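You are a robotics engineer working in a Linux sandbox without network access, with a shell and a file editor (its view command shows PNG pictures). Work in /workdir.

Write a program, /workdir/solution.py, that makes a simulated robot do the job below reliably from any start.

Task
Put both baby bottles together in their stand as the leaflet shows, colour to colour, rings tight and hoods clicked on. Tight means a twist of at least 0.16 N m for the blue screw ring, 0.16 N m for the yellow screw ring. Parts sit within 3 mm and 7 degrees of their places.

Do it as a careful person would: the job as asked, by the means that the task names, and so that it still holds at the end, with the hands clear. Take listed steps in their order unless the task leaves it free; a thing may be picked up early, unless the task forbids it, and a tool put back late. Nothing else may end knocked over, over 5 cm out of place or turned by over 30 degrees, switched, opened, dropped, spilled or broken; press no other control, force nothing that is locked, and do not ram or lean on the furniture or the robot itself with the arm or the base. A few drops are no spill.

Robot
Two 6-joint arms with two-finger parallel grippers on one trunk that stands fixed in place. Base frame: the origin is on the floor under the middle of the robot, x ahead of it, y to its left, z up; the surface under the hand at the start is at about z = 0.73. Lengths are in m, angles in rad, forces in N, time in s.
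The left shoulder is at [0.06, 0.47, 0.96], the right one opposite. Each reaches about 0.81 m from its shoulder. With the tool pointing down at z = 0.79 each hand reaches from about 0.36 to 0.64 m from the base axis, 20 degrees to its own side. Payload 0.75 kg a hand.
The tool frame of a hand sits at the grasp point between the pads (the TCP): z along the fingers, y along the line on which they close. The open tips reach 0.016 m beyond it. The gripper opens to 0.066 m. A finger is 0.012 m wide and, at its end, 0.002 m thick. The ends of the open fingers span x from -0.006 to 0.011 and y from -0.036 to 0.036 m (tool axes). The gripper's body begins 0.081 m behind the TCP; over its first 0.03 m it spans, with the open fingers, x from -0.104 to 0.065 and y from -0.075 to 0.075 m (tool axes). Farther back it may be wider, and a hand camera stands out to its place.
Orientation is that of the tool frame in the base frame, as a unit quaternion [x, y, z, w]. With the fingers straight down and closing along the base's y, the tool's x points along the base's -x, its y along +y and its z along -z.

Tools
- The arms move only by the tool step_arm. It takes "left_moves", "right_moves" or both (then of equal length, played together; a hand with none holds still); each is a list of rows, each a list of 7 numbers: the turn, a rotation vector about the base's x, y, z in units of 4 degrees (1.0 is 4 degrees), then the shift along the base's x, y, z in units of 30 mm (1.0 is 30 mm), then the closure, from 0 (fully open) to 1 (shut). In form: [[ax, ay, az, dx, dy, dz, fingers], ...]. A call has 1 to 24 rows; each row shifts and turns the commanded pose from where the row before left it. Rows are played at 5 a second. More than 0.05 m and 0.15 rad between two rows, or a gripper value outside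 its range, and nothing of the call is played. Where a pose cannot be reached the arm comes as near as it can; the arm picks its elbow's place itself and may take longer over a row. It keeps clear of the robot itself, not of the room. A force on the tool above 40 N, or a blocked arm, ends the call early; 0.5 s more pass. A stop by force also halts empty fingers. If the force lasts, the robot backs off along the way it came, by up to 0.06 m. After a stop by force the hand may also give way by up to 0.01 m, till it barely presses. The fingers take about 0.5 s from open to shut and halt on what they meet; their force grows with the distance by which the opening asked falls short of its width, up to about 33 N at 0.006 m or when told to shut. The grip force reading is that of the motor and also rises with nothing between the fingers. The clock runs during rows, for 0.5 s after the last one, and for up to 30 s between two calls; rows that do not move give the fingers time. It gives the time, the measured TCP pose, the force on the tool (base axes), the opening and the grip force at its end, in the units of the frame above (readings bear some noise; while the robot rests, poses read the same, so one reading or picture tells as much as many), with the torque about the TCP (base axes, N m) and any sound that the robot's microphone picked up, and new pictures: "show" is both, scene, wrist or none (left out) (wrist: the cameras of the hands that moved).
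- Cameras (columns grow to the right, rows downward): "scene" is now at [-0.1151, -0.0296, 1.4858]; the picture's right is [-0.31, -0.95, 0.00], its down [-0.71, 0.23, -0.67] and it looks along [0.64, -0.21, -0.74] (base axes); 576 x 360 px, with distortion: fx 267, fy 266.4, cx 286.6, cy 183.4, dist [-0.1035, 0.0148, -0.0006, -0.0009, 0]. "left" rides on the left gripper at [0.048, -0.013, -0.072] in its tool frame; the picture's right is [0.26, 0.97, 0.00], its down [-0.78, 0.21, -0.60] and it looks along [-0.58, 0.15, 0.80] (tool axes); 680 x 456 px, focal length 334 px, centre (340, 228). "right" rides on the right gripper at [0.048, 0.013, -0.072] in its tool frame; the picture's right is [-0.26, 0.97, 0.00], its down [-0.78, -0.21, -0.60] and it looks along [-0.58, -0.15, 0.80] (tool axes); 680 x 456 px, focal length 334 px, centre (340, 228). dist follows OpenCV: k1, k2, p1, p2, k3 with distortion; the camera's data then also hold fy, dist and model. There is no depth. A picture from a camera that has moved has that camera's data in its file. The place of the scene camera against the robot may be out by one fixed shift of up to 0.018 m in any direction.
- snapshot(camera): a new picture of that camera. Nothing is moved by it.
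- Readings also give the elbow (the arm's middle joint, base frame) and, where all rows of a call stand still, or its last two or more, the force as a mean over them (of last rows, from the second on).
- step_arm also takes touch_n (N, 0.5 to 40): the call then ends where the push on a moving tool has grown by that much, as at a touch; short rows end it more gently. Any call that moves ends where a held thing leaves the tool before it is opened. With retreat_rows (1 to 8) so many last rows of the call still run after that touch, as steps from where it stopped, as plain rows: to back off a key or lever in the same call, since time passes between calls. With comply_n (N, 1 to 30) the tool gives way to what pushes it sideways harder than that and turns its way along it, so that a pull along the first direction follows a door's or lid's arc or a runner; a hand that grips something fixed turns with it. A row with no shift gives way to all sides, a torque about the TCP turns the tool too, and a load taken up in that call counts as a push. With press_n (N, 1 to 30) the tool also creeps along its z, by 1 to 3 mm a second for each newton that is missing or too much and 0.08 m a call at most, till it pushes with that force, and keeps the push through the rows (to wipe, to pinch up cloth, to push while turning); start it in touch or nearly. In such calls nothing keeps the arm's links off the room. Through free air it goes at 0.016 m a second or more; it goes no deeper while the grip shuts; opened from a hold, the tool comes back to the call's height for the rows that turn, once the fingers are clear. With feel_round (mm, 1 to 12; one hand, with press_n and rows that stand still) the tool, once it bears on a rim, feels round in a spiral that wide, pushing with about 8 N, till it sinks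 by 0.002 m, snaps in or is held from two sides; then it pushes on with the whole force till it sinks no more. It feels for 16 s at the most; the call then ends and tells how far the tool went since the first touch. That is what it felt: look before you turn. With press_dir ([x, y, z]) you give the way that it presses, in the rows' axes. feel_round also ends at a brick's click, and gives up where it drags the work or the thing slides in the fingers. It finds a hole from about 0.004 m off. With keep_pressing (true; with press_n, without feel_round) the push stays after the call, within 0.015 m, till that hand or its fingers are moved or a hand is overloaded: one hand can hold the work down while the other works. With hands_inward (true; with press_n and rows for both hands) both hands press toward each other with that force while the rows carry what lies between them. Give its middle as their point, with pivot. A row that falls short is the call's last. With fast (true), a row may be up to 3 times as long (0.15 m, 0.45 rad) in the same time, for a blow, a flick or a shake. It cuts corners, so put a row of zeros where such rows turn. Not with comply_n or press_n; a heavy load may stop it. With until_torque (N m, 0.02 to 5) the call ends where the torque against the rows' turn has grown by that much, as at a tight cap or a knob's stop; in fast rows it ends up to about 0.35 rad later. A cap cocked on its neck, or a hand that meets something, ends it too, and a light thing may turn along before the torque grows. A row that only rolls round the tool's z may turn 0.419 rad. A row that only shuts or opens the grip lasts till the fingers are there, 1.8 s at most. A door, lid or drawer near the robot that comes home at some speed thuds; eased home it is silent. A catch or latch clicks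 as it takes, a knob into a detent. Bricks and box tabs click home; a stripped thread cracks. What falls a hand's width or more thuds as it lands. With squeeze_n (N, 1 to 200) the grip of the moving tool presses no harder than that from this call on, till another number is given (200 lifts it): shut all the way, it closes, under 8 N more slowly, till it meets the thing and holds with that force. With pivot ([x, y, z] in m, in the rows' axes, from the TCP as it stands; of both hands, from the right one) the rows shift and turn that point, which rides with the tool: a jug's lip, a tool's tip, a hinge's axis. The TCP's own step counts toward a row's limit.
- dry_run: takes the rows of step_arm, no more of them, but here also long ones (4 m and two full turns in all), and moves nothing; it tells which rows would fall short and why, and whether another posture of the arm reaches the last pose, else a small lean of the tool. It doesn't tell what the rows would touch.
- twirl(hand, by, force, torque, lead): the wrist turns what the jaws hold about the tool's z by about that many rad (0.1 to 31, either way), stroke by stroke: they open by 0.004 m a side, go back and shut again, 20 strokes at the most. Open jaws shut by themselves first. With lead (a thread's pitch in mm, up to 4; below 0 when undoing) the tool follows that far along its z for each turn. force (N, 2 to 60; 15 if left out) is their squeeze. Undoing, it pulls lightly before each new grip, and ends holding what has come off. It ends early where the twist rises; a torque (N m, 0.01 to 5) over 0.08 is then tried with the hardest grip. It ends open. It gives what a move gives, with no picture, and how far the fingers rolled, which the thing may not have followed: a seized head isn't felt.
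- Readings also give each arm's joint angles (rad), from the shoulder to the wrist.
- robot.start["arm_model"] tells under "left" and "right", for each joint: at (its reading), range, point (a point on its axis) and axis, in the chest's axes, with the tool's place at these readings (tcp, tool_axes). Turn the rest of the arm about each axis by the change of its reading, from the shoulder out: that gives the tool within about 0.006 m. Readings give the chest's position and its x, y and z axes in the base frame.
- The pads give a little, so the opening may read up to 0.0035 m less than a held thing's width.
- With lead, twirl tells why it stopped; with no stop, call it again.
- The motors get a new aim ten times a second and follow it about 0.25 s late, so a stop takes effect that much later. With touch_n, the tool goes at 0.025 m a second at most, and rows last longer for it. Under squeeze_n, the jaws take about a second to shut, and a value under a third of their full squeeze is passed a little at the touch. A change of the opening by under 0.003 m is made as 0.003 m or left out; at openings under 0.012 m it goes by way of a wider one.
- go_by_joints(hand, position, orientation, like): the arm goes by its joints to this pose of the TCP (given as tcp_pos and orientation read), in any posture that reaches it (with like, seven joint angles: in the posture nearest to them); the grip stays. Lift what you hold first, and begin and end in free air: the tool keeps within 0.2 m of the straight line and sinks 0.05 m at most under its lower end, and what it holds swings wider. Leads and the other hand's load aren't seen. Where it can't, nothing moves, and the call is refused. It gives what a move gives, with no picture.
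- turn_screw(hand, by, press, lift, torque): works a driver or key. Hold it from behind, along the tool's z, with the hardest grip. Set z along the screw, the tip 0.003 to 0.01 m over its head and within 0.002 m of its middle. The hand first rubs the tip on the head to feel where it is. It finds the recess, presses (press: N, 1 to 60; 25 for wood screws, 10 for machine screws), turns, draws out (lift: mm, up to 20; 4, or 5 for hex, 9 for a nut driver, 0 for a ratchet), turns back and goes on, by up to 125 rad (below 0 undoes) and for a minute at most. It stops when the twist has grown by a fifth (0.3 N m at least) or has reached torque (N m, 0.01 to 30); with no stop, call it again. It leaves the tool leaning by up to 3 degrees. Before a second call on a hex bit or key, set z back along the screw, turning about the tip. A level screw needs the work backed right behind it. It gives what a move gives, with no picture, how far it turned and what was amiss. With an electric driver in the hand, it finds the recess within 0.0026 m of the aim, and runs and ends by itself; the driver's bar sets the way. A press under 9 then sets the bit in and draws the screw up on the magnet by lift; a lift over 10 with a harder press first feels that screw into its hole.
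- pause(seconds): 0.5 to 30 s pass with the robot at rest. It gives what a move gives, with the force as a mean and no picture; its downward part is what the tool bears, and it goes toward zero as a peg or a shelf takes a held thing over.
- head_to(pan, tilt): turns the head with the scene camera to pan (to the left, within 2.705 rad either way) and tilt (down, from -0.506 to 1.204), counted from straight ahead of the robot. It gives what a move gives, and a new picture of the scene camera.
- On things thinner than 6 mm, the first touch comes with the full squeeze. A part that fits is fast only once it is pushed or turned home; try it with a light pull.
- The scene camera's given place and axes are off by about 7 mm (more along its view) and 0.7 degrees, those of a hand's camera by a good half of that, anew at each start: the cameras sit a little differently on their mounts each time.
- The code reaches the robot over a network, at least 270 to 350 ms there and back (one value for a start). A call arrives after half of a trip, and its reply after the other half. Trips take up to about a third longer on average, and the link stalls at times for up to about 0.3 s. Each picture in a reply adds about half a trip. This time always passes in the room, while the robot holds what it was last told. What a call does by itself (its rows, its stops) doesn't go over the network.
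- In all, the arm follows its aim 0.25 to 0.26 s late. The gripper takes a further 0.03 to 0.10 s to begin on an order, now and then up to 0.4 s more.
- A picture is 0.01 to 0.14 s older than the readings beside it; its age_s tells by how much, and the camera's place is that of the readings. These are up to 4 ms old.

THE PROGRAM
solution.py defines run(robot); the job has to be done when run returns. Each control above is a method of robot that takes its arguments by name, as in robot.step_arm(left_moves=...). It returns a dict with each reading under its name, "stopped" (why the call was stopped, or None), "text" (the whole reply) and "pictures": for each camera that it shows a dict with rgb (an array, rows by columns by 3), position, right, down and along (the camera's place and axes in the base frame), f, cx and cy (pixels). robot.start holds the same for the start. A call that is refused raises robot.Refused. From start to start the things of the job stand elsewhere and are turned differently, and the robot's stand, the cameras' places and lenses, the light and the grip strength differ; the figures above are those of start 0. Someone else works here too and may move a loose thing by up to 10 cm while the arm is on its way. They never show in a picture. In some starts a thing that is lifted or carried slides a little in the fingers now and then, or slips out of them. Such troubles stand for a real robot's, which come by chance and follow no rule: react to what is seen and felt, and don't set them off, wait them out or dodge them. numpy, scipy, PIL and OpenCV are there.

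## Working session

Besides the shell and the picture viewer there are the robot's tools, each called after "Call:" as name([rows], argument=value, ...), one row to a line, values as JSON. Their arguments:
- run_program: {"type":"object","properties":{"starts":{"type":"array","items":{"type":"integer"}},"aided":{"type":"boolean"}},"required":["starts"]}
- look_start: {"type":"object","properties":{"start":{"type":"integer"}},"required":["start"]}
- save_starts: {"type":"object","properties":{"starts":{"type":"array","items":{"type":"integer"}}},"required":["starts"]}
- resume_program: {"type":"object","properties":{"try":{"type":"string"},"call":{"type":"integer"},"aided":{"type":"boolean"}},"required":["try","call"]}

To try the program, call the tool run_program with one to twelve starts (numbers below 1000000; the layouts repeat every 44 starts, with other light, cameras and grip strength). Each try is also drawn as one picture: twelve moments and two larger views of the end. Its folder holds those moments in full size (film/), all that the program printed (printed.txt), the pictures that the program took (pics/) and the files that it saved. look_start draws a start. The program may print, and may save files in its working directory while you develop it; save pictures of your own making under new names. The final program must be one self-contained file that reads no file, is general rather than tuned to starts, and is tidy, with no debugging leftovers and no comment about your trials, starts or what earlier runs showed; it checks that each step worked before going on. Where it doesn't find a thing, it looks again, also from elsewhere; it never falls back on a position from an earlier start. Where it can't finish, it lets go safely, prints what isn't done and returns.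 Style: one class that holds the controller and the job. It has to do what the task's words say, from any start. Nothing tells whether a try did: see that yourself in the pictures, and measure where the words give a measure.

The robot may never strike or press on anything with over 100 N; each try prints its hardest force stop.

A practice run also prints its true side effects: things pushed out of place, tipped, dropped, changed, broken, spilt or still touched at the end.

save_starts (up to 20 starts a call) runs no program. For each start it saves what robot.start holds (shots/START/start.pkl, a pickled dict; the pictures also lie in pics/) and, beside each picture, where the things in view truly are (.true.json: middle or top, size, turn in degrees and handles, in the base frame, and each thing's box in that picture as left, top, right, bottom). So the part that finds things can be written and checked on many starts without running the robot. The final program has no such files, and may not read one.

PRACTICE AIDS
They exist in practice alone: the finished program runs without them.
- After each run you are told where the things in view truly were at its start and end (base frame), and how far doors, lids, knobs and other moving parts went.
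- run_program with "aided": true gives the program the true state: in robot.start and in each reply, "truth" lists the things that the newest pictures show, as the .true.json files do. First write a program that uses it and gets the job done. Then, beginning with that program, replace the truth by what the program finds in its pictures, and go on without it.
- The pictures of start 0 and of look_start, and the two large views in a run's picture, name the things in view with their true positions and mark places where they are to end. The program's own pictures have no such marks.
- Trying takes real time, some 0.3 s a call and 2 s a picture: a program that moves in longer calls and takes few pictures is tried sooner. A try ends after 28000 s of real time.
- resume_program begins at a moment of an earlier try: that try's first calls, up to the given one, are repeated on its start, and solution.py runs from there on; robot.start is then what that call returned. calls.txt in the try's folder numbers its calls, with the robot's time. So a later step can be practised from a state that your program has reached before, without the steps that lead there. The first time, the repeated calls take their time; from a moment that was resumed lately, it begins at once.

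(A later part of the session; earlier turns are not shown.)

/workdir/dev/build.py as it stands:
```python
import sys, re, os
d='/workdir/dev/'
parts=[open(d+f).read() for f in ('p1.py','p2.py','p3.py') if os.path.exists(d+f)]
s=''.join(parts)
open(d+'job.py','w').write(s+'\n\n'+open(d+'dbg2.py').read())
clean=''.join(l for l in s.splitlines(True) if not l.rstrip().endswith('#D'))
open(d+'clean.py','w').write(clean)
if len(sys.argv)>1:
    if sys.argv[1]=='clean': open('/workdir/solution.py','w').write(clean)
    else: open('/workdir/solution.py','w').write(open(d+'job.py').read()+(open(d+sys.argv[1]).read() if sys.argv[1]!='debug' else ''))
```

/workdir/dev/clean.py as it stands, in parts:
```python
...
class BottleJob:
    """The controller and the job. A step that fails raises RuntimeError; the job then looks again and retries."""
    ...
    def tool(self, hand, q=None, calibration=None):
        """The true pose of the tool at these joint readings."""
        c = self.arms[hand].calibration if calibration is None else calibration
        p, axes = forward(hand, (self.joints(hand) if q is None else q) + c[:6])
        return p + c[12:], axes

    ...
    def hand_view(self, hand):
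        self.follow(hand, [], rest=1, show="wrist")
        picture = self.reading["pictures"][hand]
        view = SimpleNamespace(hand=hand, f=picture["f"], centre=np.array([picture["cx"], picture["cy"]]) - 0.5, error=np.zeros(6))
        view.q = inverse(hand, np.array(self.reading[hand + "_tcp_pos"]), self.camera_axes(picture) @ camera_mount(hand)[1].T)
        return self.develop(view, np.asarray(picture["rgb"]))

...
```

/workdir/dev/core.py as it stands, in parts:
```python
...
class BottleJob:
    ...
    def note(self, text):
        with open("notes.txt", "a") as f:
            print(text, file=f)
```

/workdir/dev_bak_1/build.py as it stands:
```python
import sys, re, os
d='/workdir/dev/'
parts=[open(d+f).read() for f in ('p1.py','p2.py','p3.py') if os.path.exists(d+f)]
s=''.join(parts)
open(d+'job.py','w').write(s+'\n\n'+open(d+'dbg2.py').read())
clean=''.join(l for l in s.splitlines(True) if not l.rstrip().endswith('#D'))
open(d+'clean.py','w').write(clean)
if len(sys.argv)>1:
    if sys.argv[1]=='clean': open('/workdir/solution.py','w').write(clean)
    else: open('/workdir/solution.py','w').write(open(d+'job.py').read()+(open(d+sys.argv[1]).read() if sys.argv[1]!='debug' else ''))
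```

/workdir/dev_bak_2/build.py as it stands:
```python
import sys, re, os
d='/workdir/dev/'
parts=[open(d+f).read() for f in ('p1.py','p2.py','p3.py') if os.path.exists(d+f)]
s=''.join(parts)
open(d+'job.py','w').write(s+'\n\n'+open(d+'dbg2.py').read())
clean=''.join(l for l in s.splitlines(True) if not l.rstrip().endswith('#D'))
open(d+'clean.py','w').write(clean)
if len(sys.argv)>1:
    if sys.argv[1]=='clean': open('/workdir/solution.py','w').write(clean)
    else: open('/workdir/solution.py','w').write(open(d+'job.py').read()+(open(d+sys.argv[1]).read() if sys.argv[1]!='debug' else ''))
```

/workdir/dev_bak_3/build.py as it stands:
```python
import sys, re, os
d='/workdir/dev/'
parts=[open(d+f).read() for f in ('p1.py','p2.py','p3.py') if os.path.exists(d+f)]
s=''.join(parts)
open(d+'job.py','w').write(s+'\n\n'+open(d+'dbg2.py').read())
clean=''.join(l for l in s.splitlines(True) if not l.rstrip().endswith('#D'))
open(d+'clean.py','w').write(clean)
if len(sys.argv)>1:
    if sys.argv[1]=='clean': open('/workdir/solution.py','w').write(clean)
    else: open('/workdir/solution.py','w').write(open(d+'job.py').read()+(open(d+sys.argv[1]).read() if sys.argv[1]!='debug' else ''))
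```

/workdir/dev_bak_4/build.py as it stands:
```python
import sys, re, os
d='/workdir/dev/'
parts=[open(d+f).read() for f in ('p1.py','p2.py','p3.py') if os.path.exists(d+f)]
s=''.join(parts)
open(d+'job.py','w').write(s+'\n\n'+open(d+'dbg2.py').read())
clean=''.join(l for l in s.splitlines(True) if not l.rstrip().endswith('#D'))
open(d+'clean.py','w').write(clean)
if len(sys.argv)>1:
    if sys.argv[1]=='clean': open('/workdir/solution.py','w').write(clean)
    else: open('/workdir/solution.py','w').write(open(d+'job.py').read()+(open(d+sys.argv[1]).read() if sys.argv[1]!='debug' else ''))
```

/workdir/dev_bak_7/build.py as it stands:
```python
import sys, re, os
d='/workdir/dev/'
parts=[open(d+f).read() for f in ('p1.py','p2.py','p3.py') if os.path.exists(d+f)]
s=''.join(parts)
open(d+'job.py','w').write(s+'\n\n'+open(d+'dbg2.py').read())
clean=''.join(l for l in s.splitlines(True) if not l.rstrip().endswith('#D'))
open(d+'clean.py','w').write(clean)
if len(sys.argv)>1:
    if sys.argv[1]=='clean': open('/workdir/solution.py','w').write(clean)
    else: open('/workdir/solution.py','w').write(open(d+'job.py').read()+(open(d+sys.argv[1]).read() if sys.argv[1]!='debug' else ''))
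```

Call:
run_program(starts=[11], aided=true)

```text
start 11: the program ran to its end; ended at 1256 s after 495 calls; force stops 0; side effects: none; picture: runs/076_start11/film.png
truly, at the start (base frame, m): blue baby bottle middle [0.502, 0.077, 0.796], turned -176.0 degrees; bottle teat middle [0.326, -0.012, 0.764], turned -165.0 degrees; yellow baby bottle middle [0.546, -0.272, 0.796], turned -65.0 degrees; bottle teat middle [0.548, -0.06, 0.764], turned 61.0 degrees; blue screw ring middle [0.428, -0.395, 0.74], turned 93.0 degrees; blue bottle hood middle [0.32, 0.167, 0.764], turned 86.0 degrees; yellow screw ring middle [0.404, 0.135, 0.75], turned 166.0 degrees; yellow bottle hood middle [0.377, -0.23, 0.764], turned -17.0 degrees; green draining board middle [0.42, -0.065, 0.735], turned -90.0 degrees; bottle stand middle [0.45, -0.065, 0.759], turned -90.0 degrees
truly, at the end (base frame, m): blue baby bottle middle [0.45, -0.013, 0.804], turned 104.0 degrees; bottle teat middle [0.326, -0.012, 0.764], turned -165.0 degrees; yellow baby bottle middle [0.546, -0.272, 0.796], turned -65.0 degrees; blue screw ring middle [0.45, -0.013, 0.859], turned 52.0 degrees; blue bottle hood middle [0.45, -0.013, 0.887], turned 144.0 degrees; yellow screw ring middle [0.404, 0.135, 0.75], turned 166.0 degrees; yellow bottle hood middle [0.377, -0.23, 0.764], turned -17.0 degrees
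Trouble: the right arm stopped short: stopped in row 5 (right hand): the held thing left the tool; the commanded pose is now the measured one
** drop tan teat
** drop blue bottle
Trouble: the blue bottle slipped out of the fingers
Trouble: the tan teat isn't where it was
** drop blue ring
Trouble: the blue ring slipped out of the fingers
The ring stalls between 875 and 919 degrees and is backed off.
The blue ring is tight after some 875 degrees; its twist has grown by 0.38 N m.
** drop blue hood
Trouble: the blue hood slipped out of the fingers
The blue hood has clicked on.
Both bottles are together in the stand.
```

```bash
cd /workdir && python3 dev/build.py clean; grep -E "^==|\*\*|!!|plan|missing|on seat|askew|   ! " runs/076*/notes.txt | cut -c1-220
```

```text
== look at the table  call 0 t=0.0 cpu 0
== put the bottle for the blue socket in place  call 45 t=124.7 cpu 17
   plan tan teat->yellow right lean 0.40 low 0.0135 cost 0.22+0.81 from [ 0.551 -0.062  0.74 ] to [0.346 0.056 0.74 ] tilt 0.00 early True
   ! t=192.2 call 65 stopped in row 5 (right hand): the held thing left the tool; the commanded pose is now the measured one []
  !! the right arm stopped short: stopped in row 5 (right hand): the held thing left the tool; the commanded pose is now the measured one t=192.2 calls=65
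  ** dropping tan teat
   missing ['tan teat']
   plan tan teat->yellow right lean 0.40 low 0.0135 cost 0.20+0.81 from [ 0.548 -0.063  0.74 ] to [0.346 0.056 0.74 ] tilt 0.00 early True
   plan tan teat->yellow right lean 0.41 low 0.0135 cost 0.00+0.82 from [ 0.541 -0.068  0.746] to [0.346 0.056 0.74 ] tilt 0.00 early True
   plan blue bottle->blue left lean 0.40 low 0.058 cost 0.18+0.18 from [0.505 0.075 0.74 ] to [ 0.453 -0.012  0.748] tilt 0.00 early False
   plan blue bottle->blue left lean 0.40 low 0.058 cost 0.00+0.18 from [0.496 0.079 0.745] to [ 0.453 -0.012  0.748] tilt 0.00 early False
  ** dropping blue bottle
  !! the blue bottle slipped out of the fingers t=375.0 calls=135
   missing ['blue bottle']
   plan blue bottle->blue left lean 0.40 low 0.058 cost 0.18+0.18 from [0.484 0.086 0.741] to [ 0.453 -0.012  0.748] tilt 0.00 early False
   plan blue bottle->blue left lean 0.40 low 0.058 cost 0.00+0.18 from [0.478 0.09  0.745] to [ 0.453 -0.012  0.748] tilt 0.00 early False
   on seat 0.95 [-0.4  0.2  0.9] tilt 0.003 TRUE d [0. 0.] z 0.748 tilt 0 mine z 0.7487
== put the teat for the blue socket in place  call 177 t=471.6 cpu 53
   plan tan teat->blue right lean 0.40 low 0.0135 cost 0.17+0.18 from [0.346 0.056 0.74 ] to [ 0.452 -0.011  0.854] tilt 0.00 early False
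  !! the tan teat isn't where it was t=494.9 calls=183
   missing ['tan teat']
   plan tan teat->blue right lean 0.40 low 0.0135 cost 0.18+0.18 from [0.315 0.105 0.74 ] to [ 0.452 -0.011  0.854] tilt 0.00 early False
   plan tan teat->blue right lean 0.38 low 0.0135 cost 0.00+0.18 from [0.313 0.1   0.745] to [ 0.452 -0.011  0.854] tilt 0.00 early False
   on seat 0.99 [ 0.1 -0.6  1.9] tilt 0.002 TRUE d [0. 0.] z 0.854 tilt 0 mine z 0.8554
== put the ring for the blue socket in place  call 224 t=598.4 cpu 59
   plan blue ring->blue right lean 0.40 low 0.003 cost 0.50+0.17 from [ 0.43  -0.397  0.73 ] to [ 0.454 -0.012  0.855] tilt 0.00 early False
   plan blue ring->blue right lean 0.38 low 0.003 cost 0.00+0.16 from [ 0.425 -0.401  0.745] to [ 0.454 -0.012  0.855] tilt 0.00 early False
  ** dropping blue ring
  !! the blue ring slipped out of the fingers t=648.2 calls=245
   missing ['blue ring']
   plan blue ring->blue right lean 0.40 low 0.003 cost 0.21+0.44 from [ 0.395 -0.412  0.73 ] to [ 0.454 -0.012  0.855] tilt 0.00 early False
   plan blue ring->blue right lean 0.44 low 0.003 cost 0.00+0.46 from [ 0.392 -0.412  0.747] to [ 0.454 -0.012  0.855] tilt 0.00 early False
   on seat 0.95 [ 1.2 -0.3  2.5] tilt 0.010 TRUE d [0. 0.] z 0.855 tilt 0 mine z 0.8577
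== tighten the blue ring  call 288 t=755.4 cpu 66
== put the hood for the blue socket in place  call 407 t=1038.6 cpu 69
   plan blue hood->blue left lean 0.40 low 0.008 cost 0.40+0.26 from [0.323 0.166 0.74 ] to [ 0.452 -0.015  0.864] tilt 0.00 early False
   plan blue hood->blue left lean 0.40 low 0.008 cost 0.00+0.26 from [0.321 0.17  0.757] to [ 0.452 -0.015  0.864] tilt 0.00 early False
  ** dropping blue hood
  !! the blue hood slipped out of the fingers t=1092.9 calls=428
   missing ['blue hood']
   plan blue hood->blue left lean 0.40 low 0.008 cost 0.41+0.26 from [0.316 0.164 0.741] to [ 0.452 -0.015  0.864] tilt 0.00 early False
   plan blue hood->blue left lean 0.40 low 0.008 cost 0.00+0.26 from [0.313 0.167 0.757] to [ 0.452 -0.015  0.864] tilt 0.00 early False
   on seat 0.95 [-0.7 -0.   2.1] tilt 0.039 TRUE d [1. 0.] z 0.864 tilt 0 mine z 0.8644
== click the blue hood on  call 475 t=1211.1 cpu 76
   ! t=1242.0 call 489 None ['heard: snap']
```

```bash
cd /workdir && grep -E "stroke|turn -?[0-9]|count|  ring |rock" runs/076*/notes.txt | sed -E 's/F \[[^]]*\] -> //' | cut -c1-190 | tail -14; python3 dev/build.py clean; md5sum solution.py dev/final_v2.py; python3 -m pyflakes solution.py 2>&1 | head; awk 'length>135' solution.py | wc -l; grep -nE "#" solution.py | cut -c1-170
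```

```text
   count 534 off [-0.1 -1.8  0.6] TRUE z 0.851 rel 271 bottle -178.0 [0.451, -0.012, 0.804] stand yaw -90.0
      turn 108 [-3.1, -6.2, 19.8] T [0.22, -0.06, 0.14] want 23 press 17 count 641 rise 0.01 stalls 0 TRUE z 0.849 rel 164 bottle -178.0 [
   count 641 off [-0.5 -2.2  0.5] TRUE z 0.85 rel 164 bottle -178.0 [0.45, -0.012, 0.804] stand yaw -90.0
      turn 50 [6.4, 7.0, 22.2] T [-0.01, 0.17, 0.1] want 23 press 18 count 690 rise -0.03 stalls 0 TRUE z 0.849 rel 114 bottle -178.0 [
   count 690 off [ 0.1 -2.1  0.1] TRUE z 0.849 rel 114 bottle -178.0 [0.45, -0.012, 0.804] stand yaw -90.0
      turn 96 [-3.9, -4.9, 24.6] T [0.3, -0.09, 0.14] want 31 press 22 count 785 rise 0.01 stalls 0 TRUE z 0.848 rel 21 bottle -179.0 [0
   count 785 off [-0.2 -2.3  0.6] TRUE z 0.849 rel 20 bottle -178.0 [0.45, -0.013, 0.804] stand yaw -90.0
      turn 46 [10.2, 11.0, 28.7] T [-0.18, 0.03, 0.15] want 31 press 23 count 830 rise 0.02 stalls 0 TRUE z 0.848 rel 342 bottle 175.0 [0
      turn 45 [-3.9, -6.4, 24.7] T [0.37, -0.01, 0.21] want 31 press 25 count 875 rise 0.08 stalls 0 TRUE z 0.848 rel 312 bottle 159.0 [0
   count 875 off [-0.3 -2.1  0.4] TRUE z 0.849 rel 311 bottle 160.0 [0.45, -0.012, 0.804] stand yaw -90.0
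      turn 45 [9.4, 9.9, 28.3] T [0.05, 0.34, 0.37] want 31 press 23 count 860 rise 0.24 stalls 0 TRUE z 0.848 rel 308 bottle 119.0 [0
      turn -25 [-5.6, -3.3, 25.0] T [0.08, -0.04, -0.18] want 31 press 24 count 835 rise 0.05 stalls 0 TRUE z 0.848 rel 328 bottle 123.0 [0
      turn 40 [6.8, 7.4, 34.6] T [0.34, 0.33, 0.51] want 31 press 29 count 875 rise 0.38 stalls 1 TRUE z 0.847 rel 308 bottle 104.0 [0
   ring 0.90 height 100.5 -> 101.5 TRUE z 0.849 rel 308 bottle 103.0 [0.45, -0.012, 0.804] stand yaw -90.0
6b3a2a2edc453e1aca20437536b34e82  solution.py
6b3a2a2edc453e1aca20437536b34e82  dev/final_v2.py
python3.13: No module named pyflakes
0
14:LEAFLET = 0.23  # How far behind the board's middle the leaflet may stand.
22:FINGERTIP, TIP_WIDTH = np.array([0.0037, 0.0, 0.016]), 0.01  # The middle of the fingers' ends, in the tool frame.
27:# Joint offsets, the camera's shift and turn on its mount, the shift of the arm's base.
35:# Where the fingers take a part. Heights count from its foot: low is where the fingertips end, and the fingers cross
36:# the axis a depth behind their tips. A hold with bother serves only to get a part out of an awkward place.
43:# In the leaflet's order. Seat is the height over the bottle's foot at which the part is let go; it is lined up for the
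44:# last time at gap over that, and is clear of everything under it at clear. Aims tell, try by try, how many mm it is held
45:# away from the shoulder and to the left of that. Sway is how far a picture may turn it in the fingers, slack how far it
46:# may slide in them, and rests are the tilts at which it can lie.
61:# A ring's turn counts in degrees from where its thread takes. It meets the teat's flange after FLANGE_FROM and still
62:# turns lightly at CHECK_AT, just short of being tight. Its twist is felt at the STOPS; if it has stalled on the way to one,
63:# it is taken to stand at that one of the SNAGS. The push on it keeps the bottle from turning along.
71:# Geometry
136:# The arm
199:# The things
342:# Pictures
522:    # Kinematics
559:    # Room to move
604:    # Motion
685:    # Seeing
1025:    # Planning
1133:    # Handling
1327:    # The steps
1407:        thread.turned -= thread.way  # A degree is lost in the pads.
1494:    # The job
```

Call:
run_program(starts=[104,106,107,110], aided=false)

```text
start 104: the program ran to its end; ended at 775 s after 258 calls; force stops 0; side effects: none; picture: runs/077_start104/film.png
truly, at the start (base frame, m): blue baby bottle middle [0.556, 0.205, 0.796], turned -76.0 degrees; bottle teat middle [0.314, 0.198, 0.764], turned 5.0 degrees; yellow baby bottle middle [0.333, 0.047, 0.796], turned -151.0 degrees; bottle teat middle [0.565, -0.019, 0.764], turned 151.0 degrees; blue screw ring middle [0.36, -0.165, 0.75], turned 90.0 degrees; blue bottle hood middle [0.559, 0.094, 0.764], turned -44.0 degrees; yellow screw ring middle [0.399, 0.135, 0.75], turned -50.0 degrees; yellow bottle hood middle [0.536, -0.224, 0.764], turned 59.0 degrees; bottle stand middle [0.45, -0.015, 0.759], turned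 -90.0 degrees; green draining board middle [0.42, -0.015, 0.735], turned -90.0 degrees; bottle leaflet middle [0.715, -0.026, 0.863], turned -90.0 degrees
truly, at the end (base frame, m): blue baby bottle middle [0.45, 0.041, 0.804], turned -90.0 degrees; bottle teat middle [0.449, 0.04, 0.878], turned 7.0 degrees; yellow baby bottle middle [0.451, -0.07, 0.804], turned -165.0 degrees; bottle teat middle [0.599, -0.029, 0.744], turned 1.0 degrees; blue screw ring middle [0.36, -0.165, 0.75], turned 90.0 degrees; blue bottle hood middle [0.559, 0.094, 0.764], turned -44.0 degrees; yellow screw ring middle [0.399, 0.135, 0.75], turned -50.0 degrees; yellow bottle hood middle [0.536, -0.224, 0.764], turned 59.0 degrees
Trouble: the right hand's fingers didn't close on their part
Trouble: no grip brings the tan teat to its place
Trouble: no grip brings the tan teat to its place
Trouble: no grip brings the tan teat to its place
Trouble: no grip brings the tan teat to its place
Trouble: no grip brings the tan teat to its place
Trouble: no grip brings the tan teat to its place
Trouble: no grip brings the tan teat to its place
Trouble: no grip brings the tan teat to its place
Not done: put the teat for the yellow socket in place; put the ring for the blue socket in place; tighten the blue ring; put the ring for the yellow socket in place; tighten the yellow ring; put the hood for the blue socket in place; click the blue hood on; put the hood for the yellow socket in place; click the yellow hood on

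start 106: the program ran to its end; ended at 1448 s after 603 calls; force stops 0; side effects: none; picture: runs/077_start106/film.png
truly, at the start (base frame, m): blue baby bottle middle [0.543, 0.143, 0.796], turned 149.0 degrees; bottle teat middle [0.356, -0.097, 0.764], turned -171.0 degrees; yellow baby bottle middle [0.317, -0.264, 0.796], turned -10.0 degrees; bottle teat middle [0.432, 0.138, 0.764], turned -111.0 degrees; blue screw ring middle [0.36, -0.165, 0.75], turned 90.0 degrees; blue bottle hood middle [0.422, 0.223, 0.764], turned -178.0 degrees; yellow screw ring middle [0.349, 0.15, 0.75], turned 96.0 degrees; yellow bottle hood middle [0.455, -0.233, 0.764], turned 117.0 degrees; bottle stand middle [0.45, -0.015, 0.759], turned -90.0 degrees; green draining board middle [0.42, -0.015, 0.735], turned -90.0 degrees; bottle leaflet middle [0.736, -0.117, 0.863], turned -95.0 degrees
truly, at the end (base frame, m): blue baby bottle middle [0.448, 0.039, 0.804], turned 109.0 degrees; yellow baby bottle middle [0.449, -0.071, 0.804], turned -31.0 degrees; blue screw ring middle [0.448, 0.039, 0.859], turned -106.0 degrees; blue bottle hood middle [0.448, 0.039, 0.887], turned 167.0 degrees; yellow screw ring middle [0.449, -0.071, 0.859], turned -81.0 degrees; yellow bottle hood middle [0.449, -0.071, 0.887], turned 133.0 degrees
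The ring stalls between 690 and 785 degrees and is backed off.
The ring stalls between 875 and 920 degrees and is backed off.
The blue ring is tight after some 874 degrees; its twist has grown by 0.24 N m.
The ring stalls between 690 and 785 degrees and is backed off.
The ring stalls between 919 and 964 degrees and is backed off.
The yellow ring is tight after some 875 degrees; its twist has grown by 0.24 N m.
The blue hood has clicked on.
The yellow hood has clicked on.
Both bottles are together in the stand.

start 107: the program ran to its end; ended at 1457 s after 578 calls; force stops 0; side effects: none; picture: runs/077_start107/film.png
truly, at the start (base frame, m): blue baby bottle middle [0.339, 0.019, 0.796], turned 153.0 degrees; bottle teat middle [0.549, -0.152, 0.764], turned -75.0 degrees; yellow baby bottle middle [0.333, -0.244, 0.796], turned 36.0 degrees; bottle teat middle [0.564, 0.049, 0.764], turned -23.0 degrees; blue screw ring middle [0.42, -0.264, 0.75], turned 20.0 degrees; blue bottle hood middle [0.545, 0.144, 0.764], turned 72.0 degrees; yellow screw ring middle [0.329, 0.114, 0.75], turned 116.0 degrees; yellow bottle hood middle [0.528, -0.229, 0.764], turned 170.0 degrees; bottle stand middle [0.45, -0.015, 0.759], turned -90.0 degrees; green draining board middle [0.42, -0.015, 0.735], turned -90.0 degrees; bottle leaflet middle [0.723, -0.021, 0.863], turned -85.0 degrees
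truly, at the end (base frame, m): blue baby bottle middle [0.448, 0.037, 0.804], turned 162.0 degrees; yellow baby bottle middle [0.45, -0.072, 0.804], turned -30.0 degrees; blue screw ring middle [0.448, 0.037, 0.859], turned -34.0 degrees; blue bottle hood middle [0.448, 0.037, 0.887], turned 62.0 degrees; yellow screw ring middle [0.45, -0.072, 0.859], turned -117.0 degrees; yellow bottle hood middle [0.45, -0.072, 0.887], turned -179.0 degrees
The ring stalls between 688 and 785 degrees and is backed off.
The ring stalls between 875 and 920 degrees and is backed off.
The blue ring is tight after some 875 degrees; its twist has grown by 0.28 N m.
The ring stalls between 875 and 919 degrees and is backed off.
The yellow ring is tight after some 875 degrees; its twist has grown by 0.33 N m.
The blue hood has clicked on.
The yellow hood has clicked on.
Both bottles are together in the stand.

start 110: the program ran to its end; ended at 1444 s after 583 calls; force stops 0; side effects: none; picture: runs/077_start110/film.png
truly, at the start (base frame, m): blue baby bottle middle [0.461, 0.135, 0.796], turned 128.0 degrees; bottle teat middle [0.426, -0.168, 0.764], turned -7.0 degrees; yellow baby bottle middle [0.31, -0.234, 0.796], turned 111.0 degrees; bottle teat middle [0.54, 0.103, 0.764], turned 106.0 degrees; blue screw ring middle [0.312, -0.09, 0.75], turned 146.0 degrees; blue bottle hood middle [0.365, 0.173, 0.764], turned -73.0 degrees; yellow screw ring middle [0.319, 0.031, 0.75], turned -101.0 degrees; yellow bottle hood middle [0.557, -0.075, 0.764], turned 89.0 degrees; bottle stand middle [0.45, -0.015, 0.759], turned -90.0 degrees; green draining board middle [0.42, -0.015, 0.735], turned -90.0 degrees; bottle leaflet middle [0.749, -0.038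, 0.863], turned -81.0 degrees
truly, at the end (base frame, m): blue baby bottle middle [0.453, 0.036, 0.804], turned 62.0 degrees; bottle teat middle [0.451, -0.074, 0.878], turned -90.0 degrees; yellow baby bottle middle [0.45, -0.073, 0.804], turned 43.0 degrees; blue screw ring middle [0.453, 0.036, 0.859], turned -10.0 degrees; blue bottle hood middle [0.453, 0.036, 0.887], turned -59.0 degrees; yellow screw ring middle [0.45, -0.073, 0.859], turned 36.0 degrees; yellow bottle hood middle [0.45, -0.073, 0.887], turned -16.0 degrees
The ring stalls between 830 and 875 degrees and is backed off.
The blue ring is tight after some 875 degrees; its twist has grown by 0.22 N m.
The ring stalls between 875 and 919 degrees and is backed off.
The yellow ring is tight after some 875 degrees; its twist has grown by 0.30 N m.
Trouble: the blue hood isn't seen clearly in the fingers
The blue hood has clicked on.
The yellow hood has clicked on.
Both bottles are together in the stand.
```

```bash
cd /workdir; ls runs/077_start104 runs/077_start104/pics | head -90 | tr '\n' ' '; tail -60 runs/077_start104/calls.txt | tr '\n' ';'
```

```text
runs/077_start104: calls.txt film film.png pics printed.txt solution.py  runs/077_start104/pics: 000_left.json 000_left.png 000_right.json 000_right.png 000_scene.json 000_scene.png 007_scene.json 007_scene.png 010_right.json 010_right.png 012_right.json 012_right.png 017_right.json 017_right.png 021_right.json 021_right.png 023_right.json 023_right.png 026_right.json 026_right.png 029_right.json 029_right.png 031_right.json 031_right.png 034_right.json 034_right.png 038_left.json 038_left.png 042_left.json 042_left.png 046_left.json 046_left.png 049_left.json 049_left.png 052_left.json 052_left.png 056_left.json 056_left.png 059_left.json 059_left.png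 061_left.json 061_left.png 064_left.json 064_left.png 067_scene.json 067_scene.png 069_right.json 069_right.png 072_right.json 072_right.png 074_right.json 074_right.png 078_right.json 078_right.png 098_scene.json 098_scene.png 100_right.json 100_right.png 102_right.json 102_right.png 105_right.json 105_right.png 109_left.json 109_left.png 111_left.json 111_left.png 113_left.json 113_left.png 115_left.json 115_left.png 129_left.json 129_left.png 131_left.json 131_left.png 134_left.json 134_left.png 137_left.json 137_left.png 141_left.json 141_left.png 146_left.json 199 516.6 s step_arm;200 520.9 s step_arm;201 521.9 s step_arm;202 538.6 s step_arm;203 539.9 s head_to;204 547.0 s step_arm;205 548.0 s step_arm;206 551.1 s step_arm;207 552.1 s step_arm;208 554.1 s step_arm;209 555.1 s step_arm;210 572.3 s step_arm;211 573.5 s head_to;212 580.4 s step_arm;213 581.4 s step_arm;214 584.1 s step_arm;215 585.1 s step_arm;216 587.5 s step_arm;217 588.5 s step_arm;218 605.9 s step_arm;219 607.2 s head_to;220 613.8 s step_arm;221 614.8 s step_arm;222 618.0 s step_arm;223 619.0 s step_arm;224 623.3 s step_arm;225 624.3 s step_arm;226 640.7 s step_arm;227 642.0 s head_to;228 648.6 s step_arm;229 649.6 s step_arm;230 655.2 s step_arm;231 656.2 s step_arm;232 659.0 s step_arm;233 660.0 s step_arm;234 676.0 s step_arm;235 677.3 s head_to;236 682.5 s step_arm;237 683.5 s step_arm;238 686.4 s step_arm;239 687.4 s step_arm;240 689.8 s step_arm;241 690.8 s step_arm;242 706.8 s step_arm;243 708.1 s head_to;244 714.9 s step_arm;245 715.9 s step_arm;246 720.6 s step_arm;247 721.6 s step_arm;248 725.0 s step_arm;249 726.0 s step_arm;250 741.6 s step_arm;251 742.9 s head_to;252 749.5 s step_arm;253 750.5 s step_arm;254 753.6 s step_arm;255 754.6 s step_arm;256 757.6 s step_arm;257 758.5 s step_arm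;258 775.0 s step_arm;
```

View /workdir/runs/077_start104/film.png

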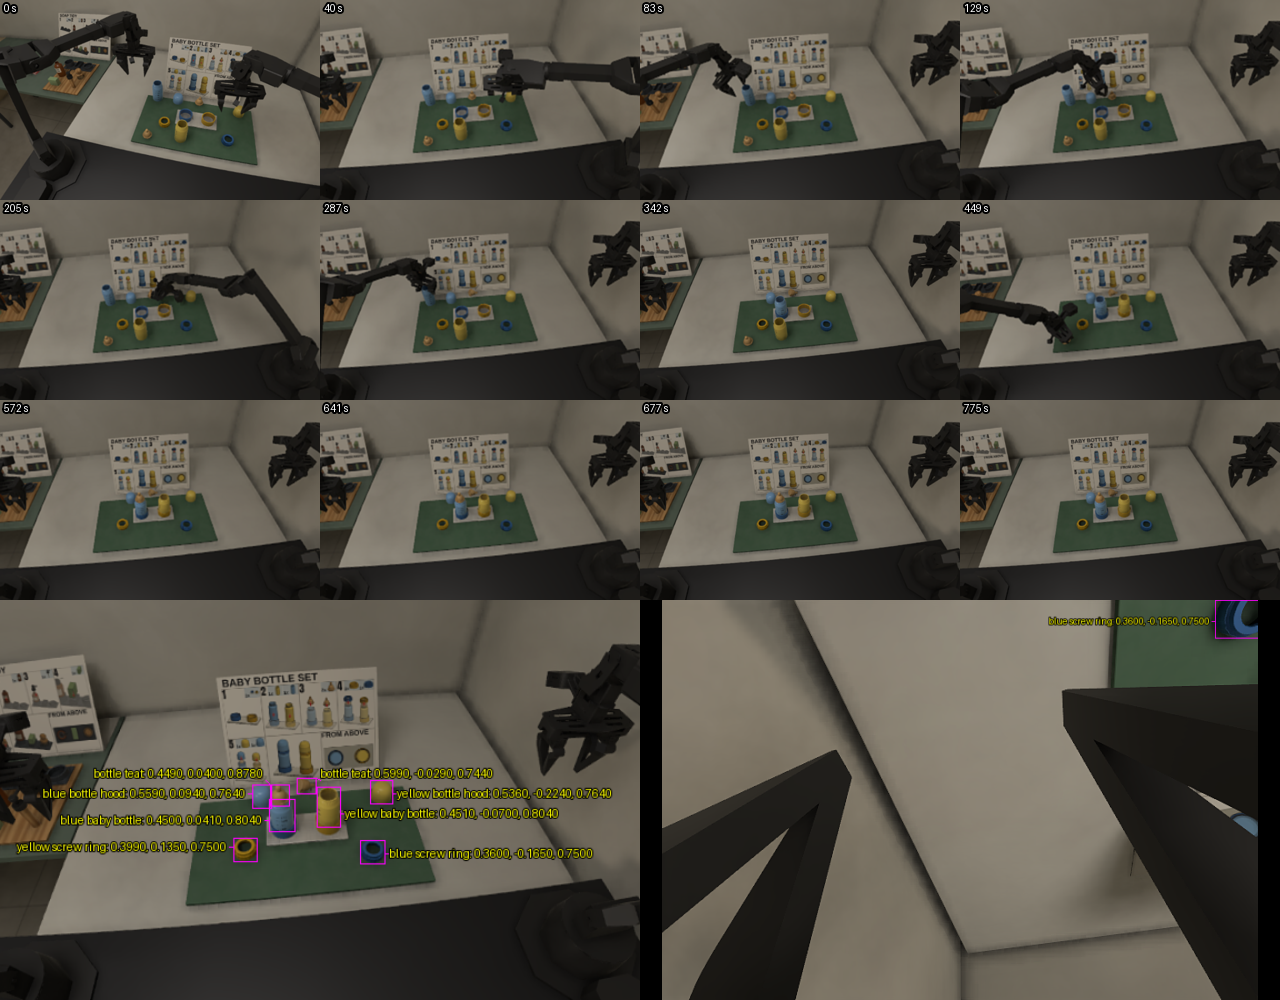

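```bash
cd /workdir && sed -n 66,106p runs/077_start104/calls.txt | tr '\n' ';'; python3 - <<'EOF'
import cv2, numpy as np
d='runs/077_start104/pics/'
fs=['069_right','072_right','074_right','078_right','100_right','102_right']
ims=[cv2.imread(d+f+'.png') for f in fs]
for i,f in zip(ims,fs): cv2.putText(i,f,(5,20),0,.7,(0,255,255),2)
cv2.imwrite('tmp/m.png',np.vstack([np.hstack(ims[:2]),np.hstack(ims[2:4]),np.hstack(ims[4:])]))
EOF
ls runs/077_start104/film; grep -n "def near_edge" -A8 dev/p2.py; grep -n "def locate" -A32 dev/p2.py; grep -n "def grasp_of" -A14 dev/p1.py
```

```text
66 204.8 s step_arm;67 206.0 s step_arm;68 209.8 s step_arm;69 213.3 s step_arm;70 218.2 s step_arm;71 219.2 s step_arm;72 220.6 s step_arm;73 226.2 s step_arm;74 228.4 s step_arm;75 229.7 s head_to;76 235.2 s step_arm;77 236.2 s step_arm;78 239.5 s step_arm;79 240.5 s step_arm;80 243.5 s step_arm;81 244.5 s step_arm;82 254.0 s step_arm;83 257.6 s step_arm;84 258.6 s step_arm;85 262.3 s step_arm;86 263.3 s step_arm;87 266.1 s step_arm;88 267.0 s step_arm;89 270.5 s step_arm;90 271.4 s step_arm;91 275.0 s step_arm;92 278.6 s step_arm;93 280.2 s step_arm;94 281.8 s step_arm;95 283.4 s step_arm;96 285.0 s step_arm;97 286.6 s step_arm;98 288.1 s step_arm;99 289.5 s step_arm;100 291.1 s step_arm;101 292.9 s step_arm;102 293.9 s step_arm;103 297.8 s step_arm;104 298.8 s step_arm;105 301.9 s step_arm;106 302.9 s step_arm;00_0s.png
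01_40s.png
02_83s.png
03_129s.png
04_205s.png
05_287s.png
06_342s.png
07_449s.png
08_572s.png
09_641s.png
10_677s.png
11_775s.png
335:    def near_edge(self, p):
336-        outside = (abs((p - self.board.p) @ self.board.R)[:2] - self.board.shape.half).max()
337-        return abs(outside) < 0.03
338-
339-    def guesses(self, view, thing, attitudes):
340-        """Poses on the table at which the thing would explain a patch of its colour, best first."""
341-        shape, colour, offset = thing.pieces[-1]
342-        patches = np.where(covered(view, self.things), 0, view.maps[COLOURS.index(colour)])
343-        scale = pixels_per_metre(view, on_level(view, view.centre[None], BOARD_Z)[0].clip([0.2, -0.5, 0], [0.6, 0.3, 1]))
366:    def locate(self, thing, views):
367-        """Fits a thing that is roughly placed; one that seems to stand flat is set on what it stands on."""
368-        flat = not thing.shape.round or (not any(view.hand for view in views) and tilt_of(thing.R) < 0.01)
369-        set_prior(thing, [0.012, 0.012, 0.0005 if flat else 0.005], 0.003 if flat else 0.25)
370-        share, = self.fit(views, [thing], (0.012,), (12, 8, 6, 4, 3, 2))
371-        if not flat and tilt_of(thing.R) < 0.07 and abs(lowest(thing) - self.ground(thing.p)) < 0.004:
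372-            thing.p, thing.R = np.r_[middle_of(thing)[:2], self.ground(thing.p)], np.eye(3)
373-            set_prior(thing, [0.003, 0.003, 0.0003], 0.001)
374-            share, = self.fit(views, [thing], spans=(4, 3, 2))
375-        return share
376-
377-    def search(self, thing, views, enough, fallen=False):
378-        """Looks for a thing among what the known things don't explain, and adds it to them if it is found."""
379-        self.forget(thing)
380-        attitudes = [about_z(a) for a in SPINS] if thing.kind == "stand" else [np.eye(3)]
381-        if fallen:
382-            attitudes += [about_z(a) @ about_y(tilt) for tilt in PARTS[thing.kind].rests for a in SPINS[::2 if tilt < 3 else 24]]
383-        best, before = (0, thing.p, thing.R), (thing.p, thing.R)
384-        for view in views:
385-            for thing.p, thing.R in self.guesses(view, thing, attitudes):
386-                share = self.locate(thing, views)
387-                self.note(f"      guess {thing.name} {share:.2f} {np.round(thing.p, 3)} {tilt_of(thing.R):.2f}")  #D
388-                best = max(best, (share, thing.p, thing.R), key=lambda fit: fit[0])
389-                if share > 0.88:
390-                    break
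391-            if best[0] > 0.8:
392-                break
393-        thing.p, thing.R = best[1:] if best[0] > enough else before
394-        if best[0] > enough:
395-            self.things.append(thing)
396-        return best[0] > enough
397-
398-    def search_missing(self, views):
143:def grasp_of(hold, lean):
144-    """The tool's pose in the frame of a part that it grips."""
145-    depth = max(hold.depth, 0.009 * np.sin(lean) ** 4)
146-    crossing = hold.low + TIP_WIDTH / 2 * abs(np.sin(lean)) + depth * max(np.cos(lean), 0)
147-    axes = tool_axes(0, lean)
148-    return crossing * UP + depth * axes[:, 2] - axes @ FINGERTIP, axes
149-
150-
151-def forward(hand, q):
152-    waist = about_z(q[0])
153-    forearm = waist @ about_y(q[1] + q[2])
154-    axes = forearm @ about_z(q[3]) @ about_y(q[4]) @ about_z(q[5])
155-    elbow = SHOULDER[hand] + UPPER_ARM * waist @ about_y(q[1] + UPPER_ARM_BEND)[:, 2]
156-    return elbow + FOREARM * forearm[:, 2] + HAND * axes[:, 2], axes
157-
```

View /workdir/tmp/m.png

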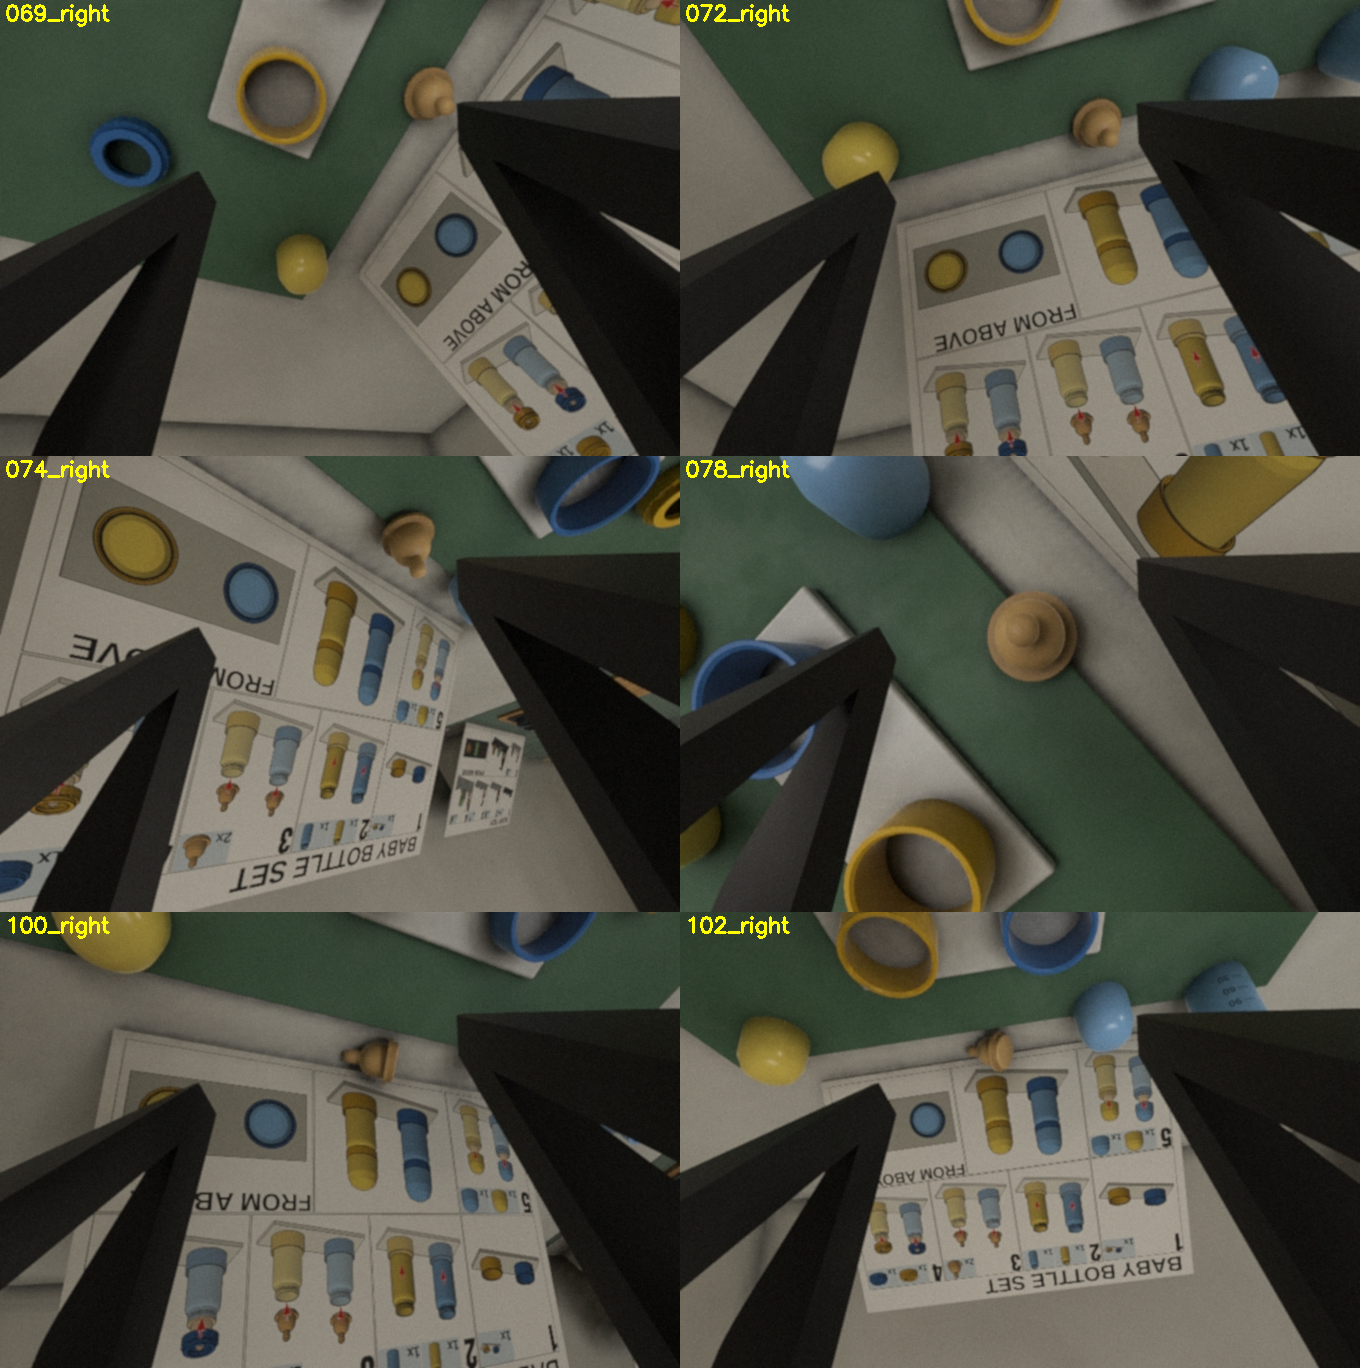

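```bash
cd /workdir && sed -n 44,76p runs/077_start104/calls.txt | tr '\n' ';'; cat runs/077_start104/pics/078_right.json; cat > dev/r_104.py <<'EOF'
def run(robot):
    J = BottleJob(robot)
    grip = J.grip
    def logged(hand, closure, **options):
        w = grip(hand, closure, **options)
        J.hand_view(hand)
        t = [x for x in J.truth if x['name'].endswith('teat')]
        J.note(f"      grip {closure} w {w} tool {np.round(J.tool(hand)[0], 4)} {[(x['centre'], x['tilt']) for x in t]}")
        return w
    BottleJob.grip = lambda self, hand, closure, **options: logged(hand, closure, **options)
    def stop(self, *a): raise SystemExit
    BottleJob.set_down = stop; BottleJob.back_off = stop
    try: J.run()
    except SystemExit: print('debug stop')
EOF
python3 dev/build.py r_104.py
```

```text
44 124.1 s step_arm;45 125.1 s step_arm;46 129.4 s step_arm;47 130.4 s step_arm;48 151.8 s step_arm;49 153.1 s head_to;50 159.8 s step_arm;51 160.8 s step_arm;52 164.0 s step_arm;53 164.9 s step_arm;54 168.7 s step_arm;55 169.7 s step_arm;56 182.5 s step_arm;57 184.7 s step_arm;58 185.7 s step_arm;59 189.5 s step_arm;60 193.1 s step_arm;61 194.9 s step_arm;62 196.7 s step_arm;63 198.4 s step_arm;64 200.2 s step_arm;65 201.6 s step_arm;66 204.8 s step_arm;67 206.0 s step_arm;68 209.8 s step_arm;69 213.3 s step_arm;70 218.2 s step_arm;71 219.2 s step_arm;72 220.6 s step_arm;73 226.2 s step_arm;74 228.4 s step_arm;75 229.7 s head_to;76 235.2 s step_arm;{"position": [0.5726, -0.0378, 0.9254], "right": [0.7081, -0.6865, -0.1654], "down": [-0.6858, -0.7244, 0.0704], "along": [-0.1681, 0.0636, -0.9837], "f": 333.9, "cx": 340.0, "cy": 228.0, "age_s": 0.034}
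```

Call:
run_program(starts=[104], aided=true)

```text
start 104: the program ran to its end; ended at 219 s after 72 calls; force stops 0; side effects: yellow teat is still touched; picture: runs/078_start104/film.png
truly, at the start (base frame, m): blue baby bottle middle [0.556, 0.205, 0.796], turned -76.0 degrees; bottle teat middle [0.314, 0.198, 0.764], turned 5.0 degrees; yellow baby bottle middle [0.333, 0.047, 0.796], turned -151.0 degrees; bottle teat middle [0.565, -0.019, 0.764], turned 151.0 degrees; blue screw ring middle [0.36, -0.165, 0.75], turned 90.0 degrees; blue bottle hood middle [0.559, 0.094, 0.764], turned -44.0 degrees; yellow screw ring middle [0.399, 0.135, 0.75], turned -50.0 degrees; yellow bottle hood middle [0.536, -0.224, 0.764], turned 59.0 degrees; bottle stand middle [0.45, -0.015, 0.759], turned -90.0 degrees; green draining board middle [0.42, -0.015, 0.735], turned -90.0 degrees; bottle leaflet middle [0.715, -0.026, 0.863], turned -90.0 degrees
truly, at the end (base frame, m): blue baby bottle middle [0.556, 0.205, 0.796], turned -76.0 degrees; bottle teat middle [0.314, 0.198, 0.764], turned 5.0 degrees; yellow baby bottle middle [0.333, 0.047, 0.796], turned -151.0 degrees; bottle teat middle [0.349, -0.26, 0.817], turned -43.0 degrees; blue screw ring middle [0.36, -0.165, 0.75], turned 90.0 degrees; blue bottle hood middle [0.559, 0.094, 0.764], turned -44.0 degrees; yellow screw ring middle [0.399, 0.135, 0.75], turned -50.0 degrees; yellow bottle hood middle [0.536, -0.224, 0.764], turned 59.0 degrees; green draining board middle [0.42, -0.015, 0.735], turned -90.0 degrees; bottle stand middle [0.45, -0.015, 0.759], turned -90.0 degrees; bottle leaflet middle [0.715, -0.026, 0.863], turned -90.0 degrees
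debug stop
```

```bash
cd /workdir && python3 dev/build.py clean; sed -n '/^== put/,$p' runs/078*/notes.txt | cut -c1-220
```

```text
== put the bottle for the blue socket in place  call 47 t=128.6 cpu 17
      confirm blue bottle (158, 170)
      confirm yellow bottle (130, 168)
      confirm tan teat (117, 132)
      confirm tan teat (130, 150)
      confirm blue ring (142, 168)
      confirm yellow ring (147, 168)
      confirm blue hood (85, 92)
      confirm yellow hood (87, 92)
      confirm white stand (212, 249)
   plan tan teat->yellow right lean 0.60 low 0.0135 cost 0.70+1.06 from [ 0.565 -0.024  0.74 ] to [ 0.342 -0.263  0.74 ] tilt 0.00 early True
      near tan teat 0.79 moved [ 0.3 -0.7  0.8]
      settle 0 miss [ 1.5 -2.3 -4. ] 0.005
      settle 1 miss [-0.4  0.  -0.2] 0.004
      lower 42 miss [1.2 1.1 3.2] F [-3.4, -1.9, 2.0] w 0.0659
      lower 29 miss [-0.2  0.6  0.6] F [-2.6, -0.5, 2.0] w 0.0659
      lower 15 miss [-0.9  0.4 -1.2] F [0.4, -0.4, 3.1] w 0.0659
      lower 2 miss [2.2 2.2 4.7] F [-8.2, -6.4, 2.4] w 0.0659
      lowered miss [1.  1.5 2.9] F [-8.6, -6.2, 3.0] w 0.0659
      grip 1.0 w 0.0263 tool [ 0.5602 -0.0328  0.7652] [([0.314, 0.198, 0.764], 0), ([0.566, -0.019, 0.765], 1)]
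      gripped 0.0263 4.4
      held 0.86 w 0.0263 foot [-5.8  0.  25.6] -> [-5.5  0.5 26.4] axis [ 0.565  0.    -0.825] -> [ 0.557  0.006 -0.831]
   plan tan teat->yellow right lean 0.59 low 0.0135 cost 0.00+1.04 from [ 0.563 -0.029  0.746] to [ 0.342 -0.263  0.74 ] tilt 0.00 early True
      held 0.83 w 0.0263 foot [-5.5  0.5 26.4] -> [-5.5  0.3 26.5] axis [ 0.557  0.006 -0.831] -> [ 0.555  0.013 -0.831]
```

```bash
cd /workdir && cat > solution.py <<'EOF'
import numpy as np
def show(tag, r):
    print(tag, r['right_tcp_pos'], r['right_orientation'], 'w', r['right_gripper_width'], r['right_finger_force'], r['right_ft_force'],
          [(x['centre'], x['tilt']) for x in r.get('truth') or [] if x['name'].endswith('teat')])
def run(robot):
    show('start', robot.start)
    show('look', robot.step_arm(right_moves=[[0]*6+[1.0]], show='wrist'))
    show('open', robot.step_arm(right_moves=[[0]*6+[0.0]], show='wrist'))
    show('wait', robot.step_arm(right_moves=[[0]*6+[0.0]] * 3, show='wrist'))
EOF
```

```text
(no output)
```

Call:
resume_program(try="077_start104", call=66, aided=true)

```text
start 104: the program ran to its end; ended at 209 s after 3 calls; force stops 0; side effects: none; picture: runs/079_start104/film.png
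truly, at the start (base frame, m): blue baby bottle middle [0.556, 0.205, 0.796], turned -76.0 degrees; bottle teat middle [0.314, 0.198, 0.764], turned 5.0 degrees; yellow baby bottle middle [0.333, 0.047, 0.796], turned -151.0 degrees; bottle teat middle [0.565, -0.019, 0.764], turned 151.0 degrees; blue screw ring middle [0.36, -0.165, 0.75], turned 90.0 degrees; blue bottle hood middle [0.559, 0.094, 0.764], turned -44.0 degrees; yellow screw ring middle [0.399, 0.135, 0.75], turned -50.0 degrees; yellow bottle hood middle [0.536, -0.224, 0.764], turned 59.0 degrees; bottle stand middle [0.45, -0.015, 0.759], turned -90.0 degrees; green draining board middle [0.42, -0.015, 0.735], turned -90.0 degrees; bottle leaflet middle [0.715, -0.026, 0.863], turned -90.0 degrees
truly, at the end (base frame, m): blue baby bottle middle [0.556, 0.205, 0.796], turned -76.0 degrees; bottle teat middle [0.314, 0.198, 0.764], turned 5.0 degrees; yellow baby bottle middle [0.333, 0.047, 0.796], turned -151.0 degrees; bottle teat middle [0.604, -0.016, 0.753], turned 98.0 degrees; blue screw ring middle [0.36, -0.165, 0.75], turned 90.0 degrees; blue bottle hood middle [0.559, 0.094, 0.764], turned -44.0 degrees; yellow screw ring middle [0.399, 0.135, 0.75], turned -50.0 degrees; yellow bottle hood middle [0.536, -0.224, 0.764], turned 60.0 degrees; bottle stand middle [0.45, -0.015, 0.759], turned -90.0 degrees; green draining board middle [0.42, -0.015, 0.735], turned -90.0 degrees; bottle leaflet middle [0.715, -0.026, 0.863], turned -90.0 degrees
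start [0.5607, -0.0299, 0.7647] [0.835, 0.465, 0.253, -0.154] w 0.0337 5.3 [-0.3, -0.4, 1.8] [([0.314, 0.198, 0.764], 0), ([0.575, -0.015, 0.765], 12)]
look [0.5609, -0.0302, 0.7645] [0.836, 0.463, 0.252, -0.154] w 0.0311 5.2 [-1.7, -1.4, 1.3] [([0.314, 0.198, 0.764], 0), ([0.575, -0.016, 0.765], 13)]
open [0.5602, -0.0304, 0.7638] [0.836, 0.463, 0.25, -0.154] w 0.0659 0.1 [-4.2, -3.0, 1.6] [([0.314, 0.198, 0.764], 0), ([0.604, -0.016, 0.753], 82)]
wait [0.5602, -0.0304, 0.7638] [0.836, 0.463, 0.25, -0.154] w 0.0659 0.0 [-4.1, -2.6, 1.0] [([0.314, 0.198, 0.764], 0), ([0.604, -0.016, 0.753], 82)]
```

```bash
cd /workdir && python3 dev/build.py clean; python3 - <<'EOF'
import cv2, numpy as np, glob
fs=sorted(glob.glob('runs/079*/pics/*right.png'))[-3:]
print(fs)
ims=[cv2.imread(f)[:330,130:600] for f in fs]
cv2.imwrite('tmp/m.png',np.hstack(ims))
EOF
```

```text
['runs/079_start104/pics/091_right.png', 'runs/079_start104/pics/092_right.png', 'runs/079_start104/pics/093_right.png']
```

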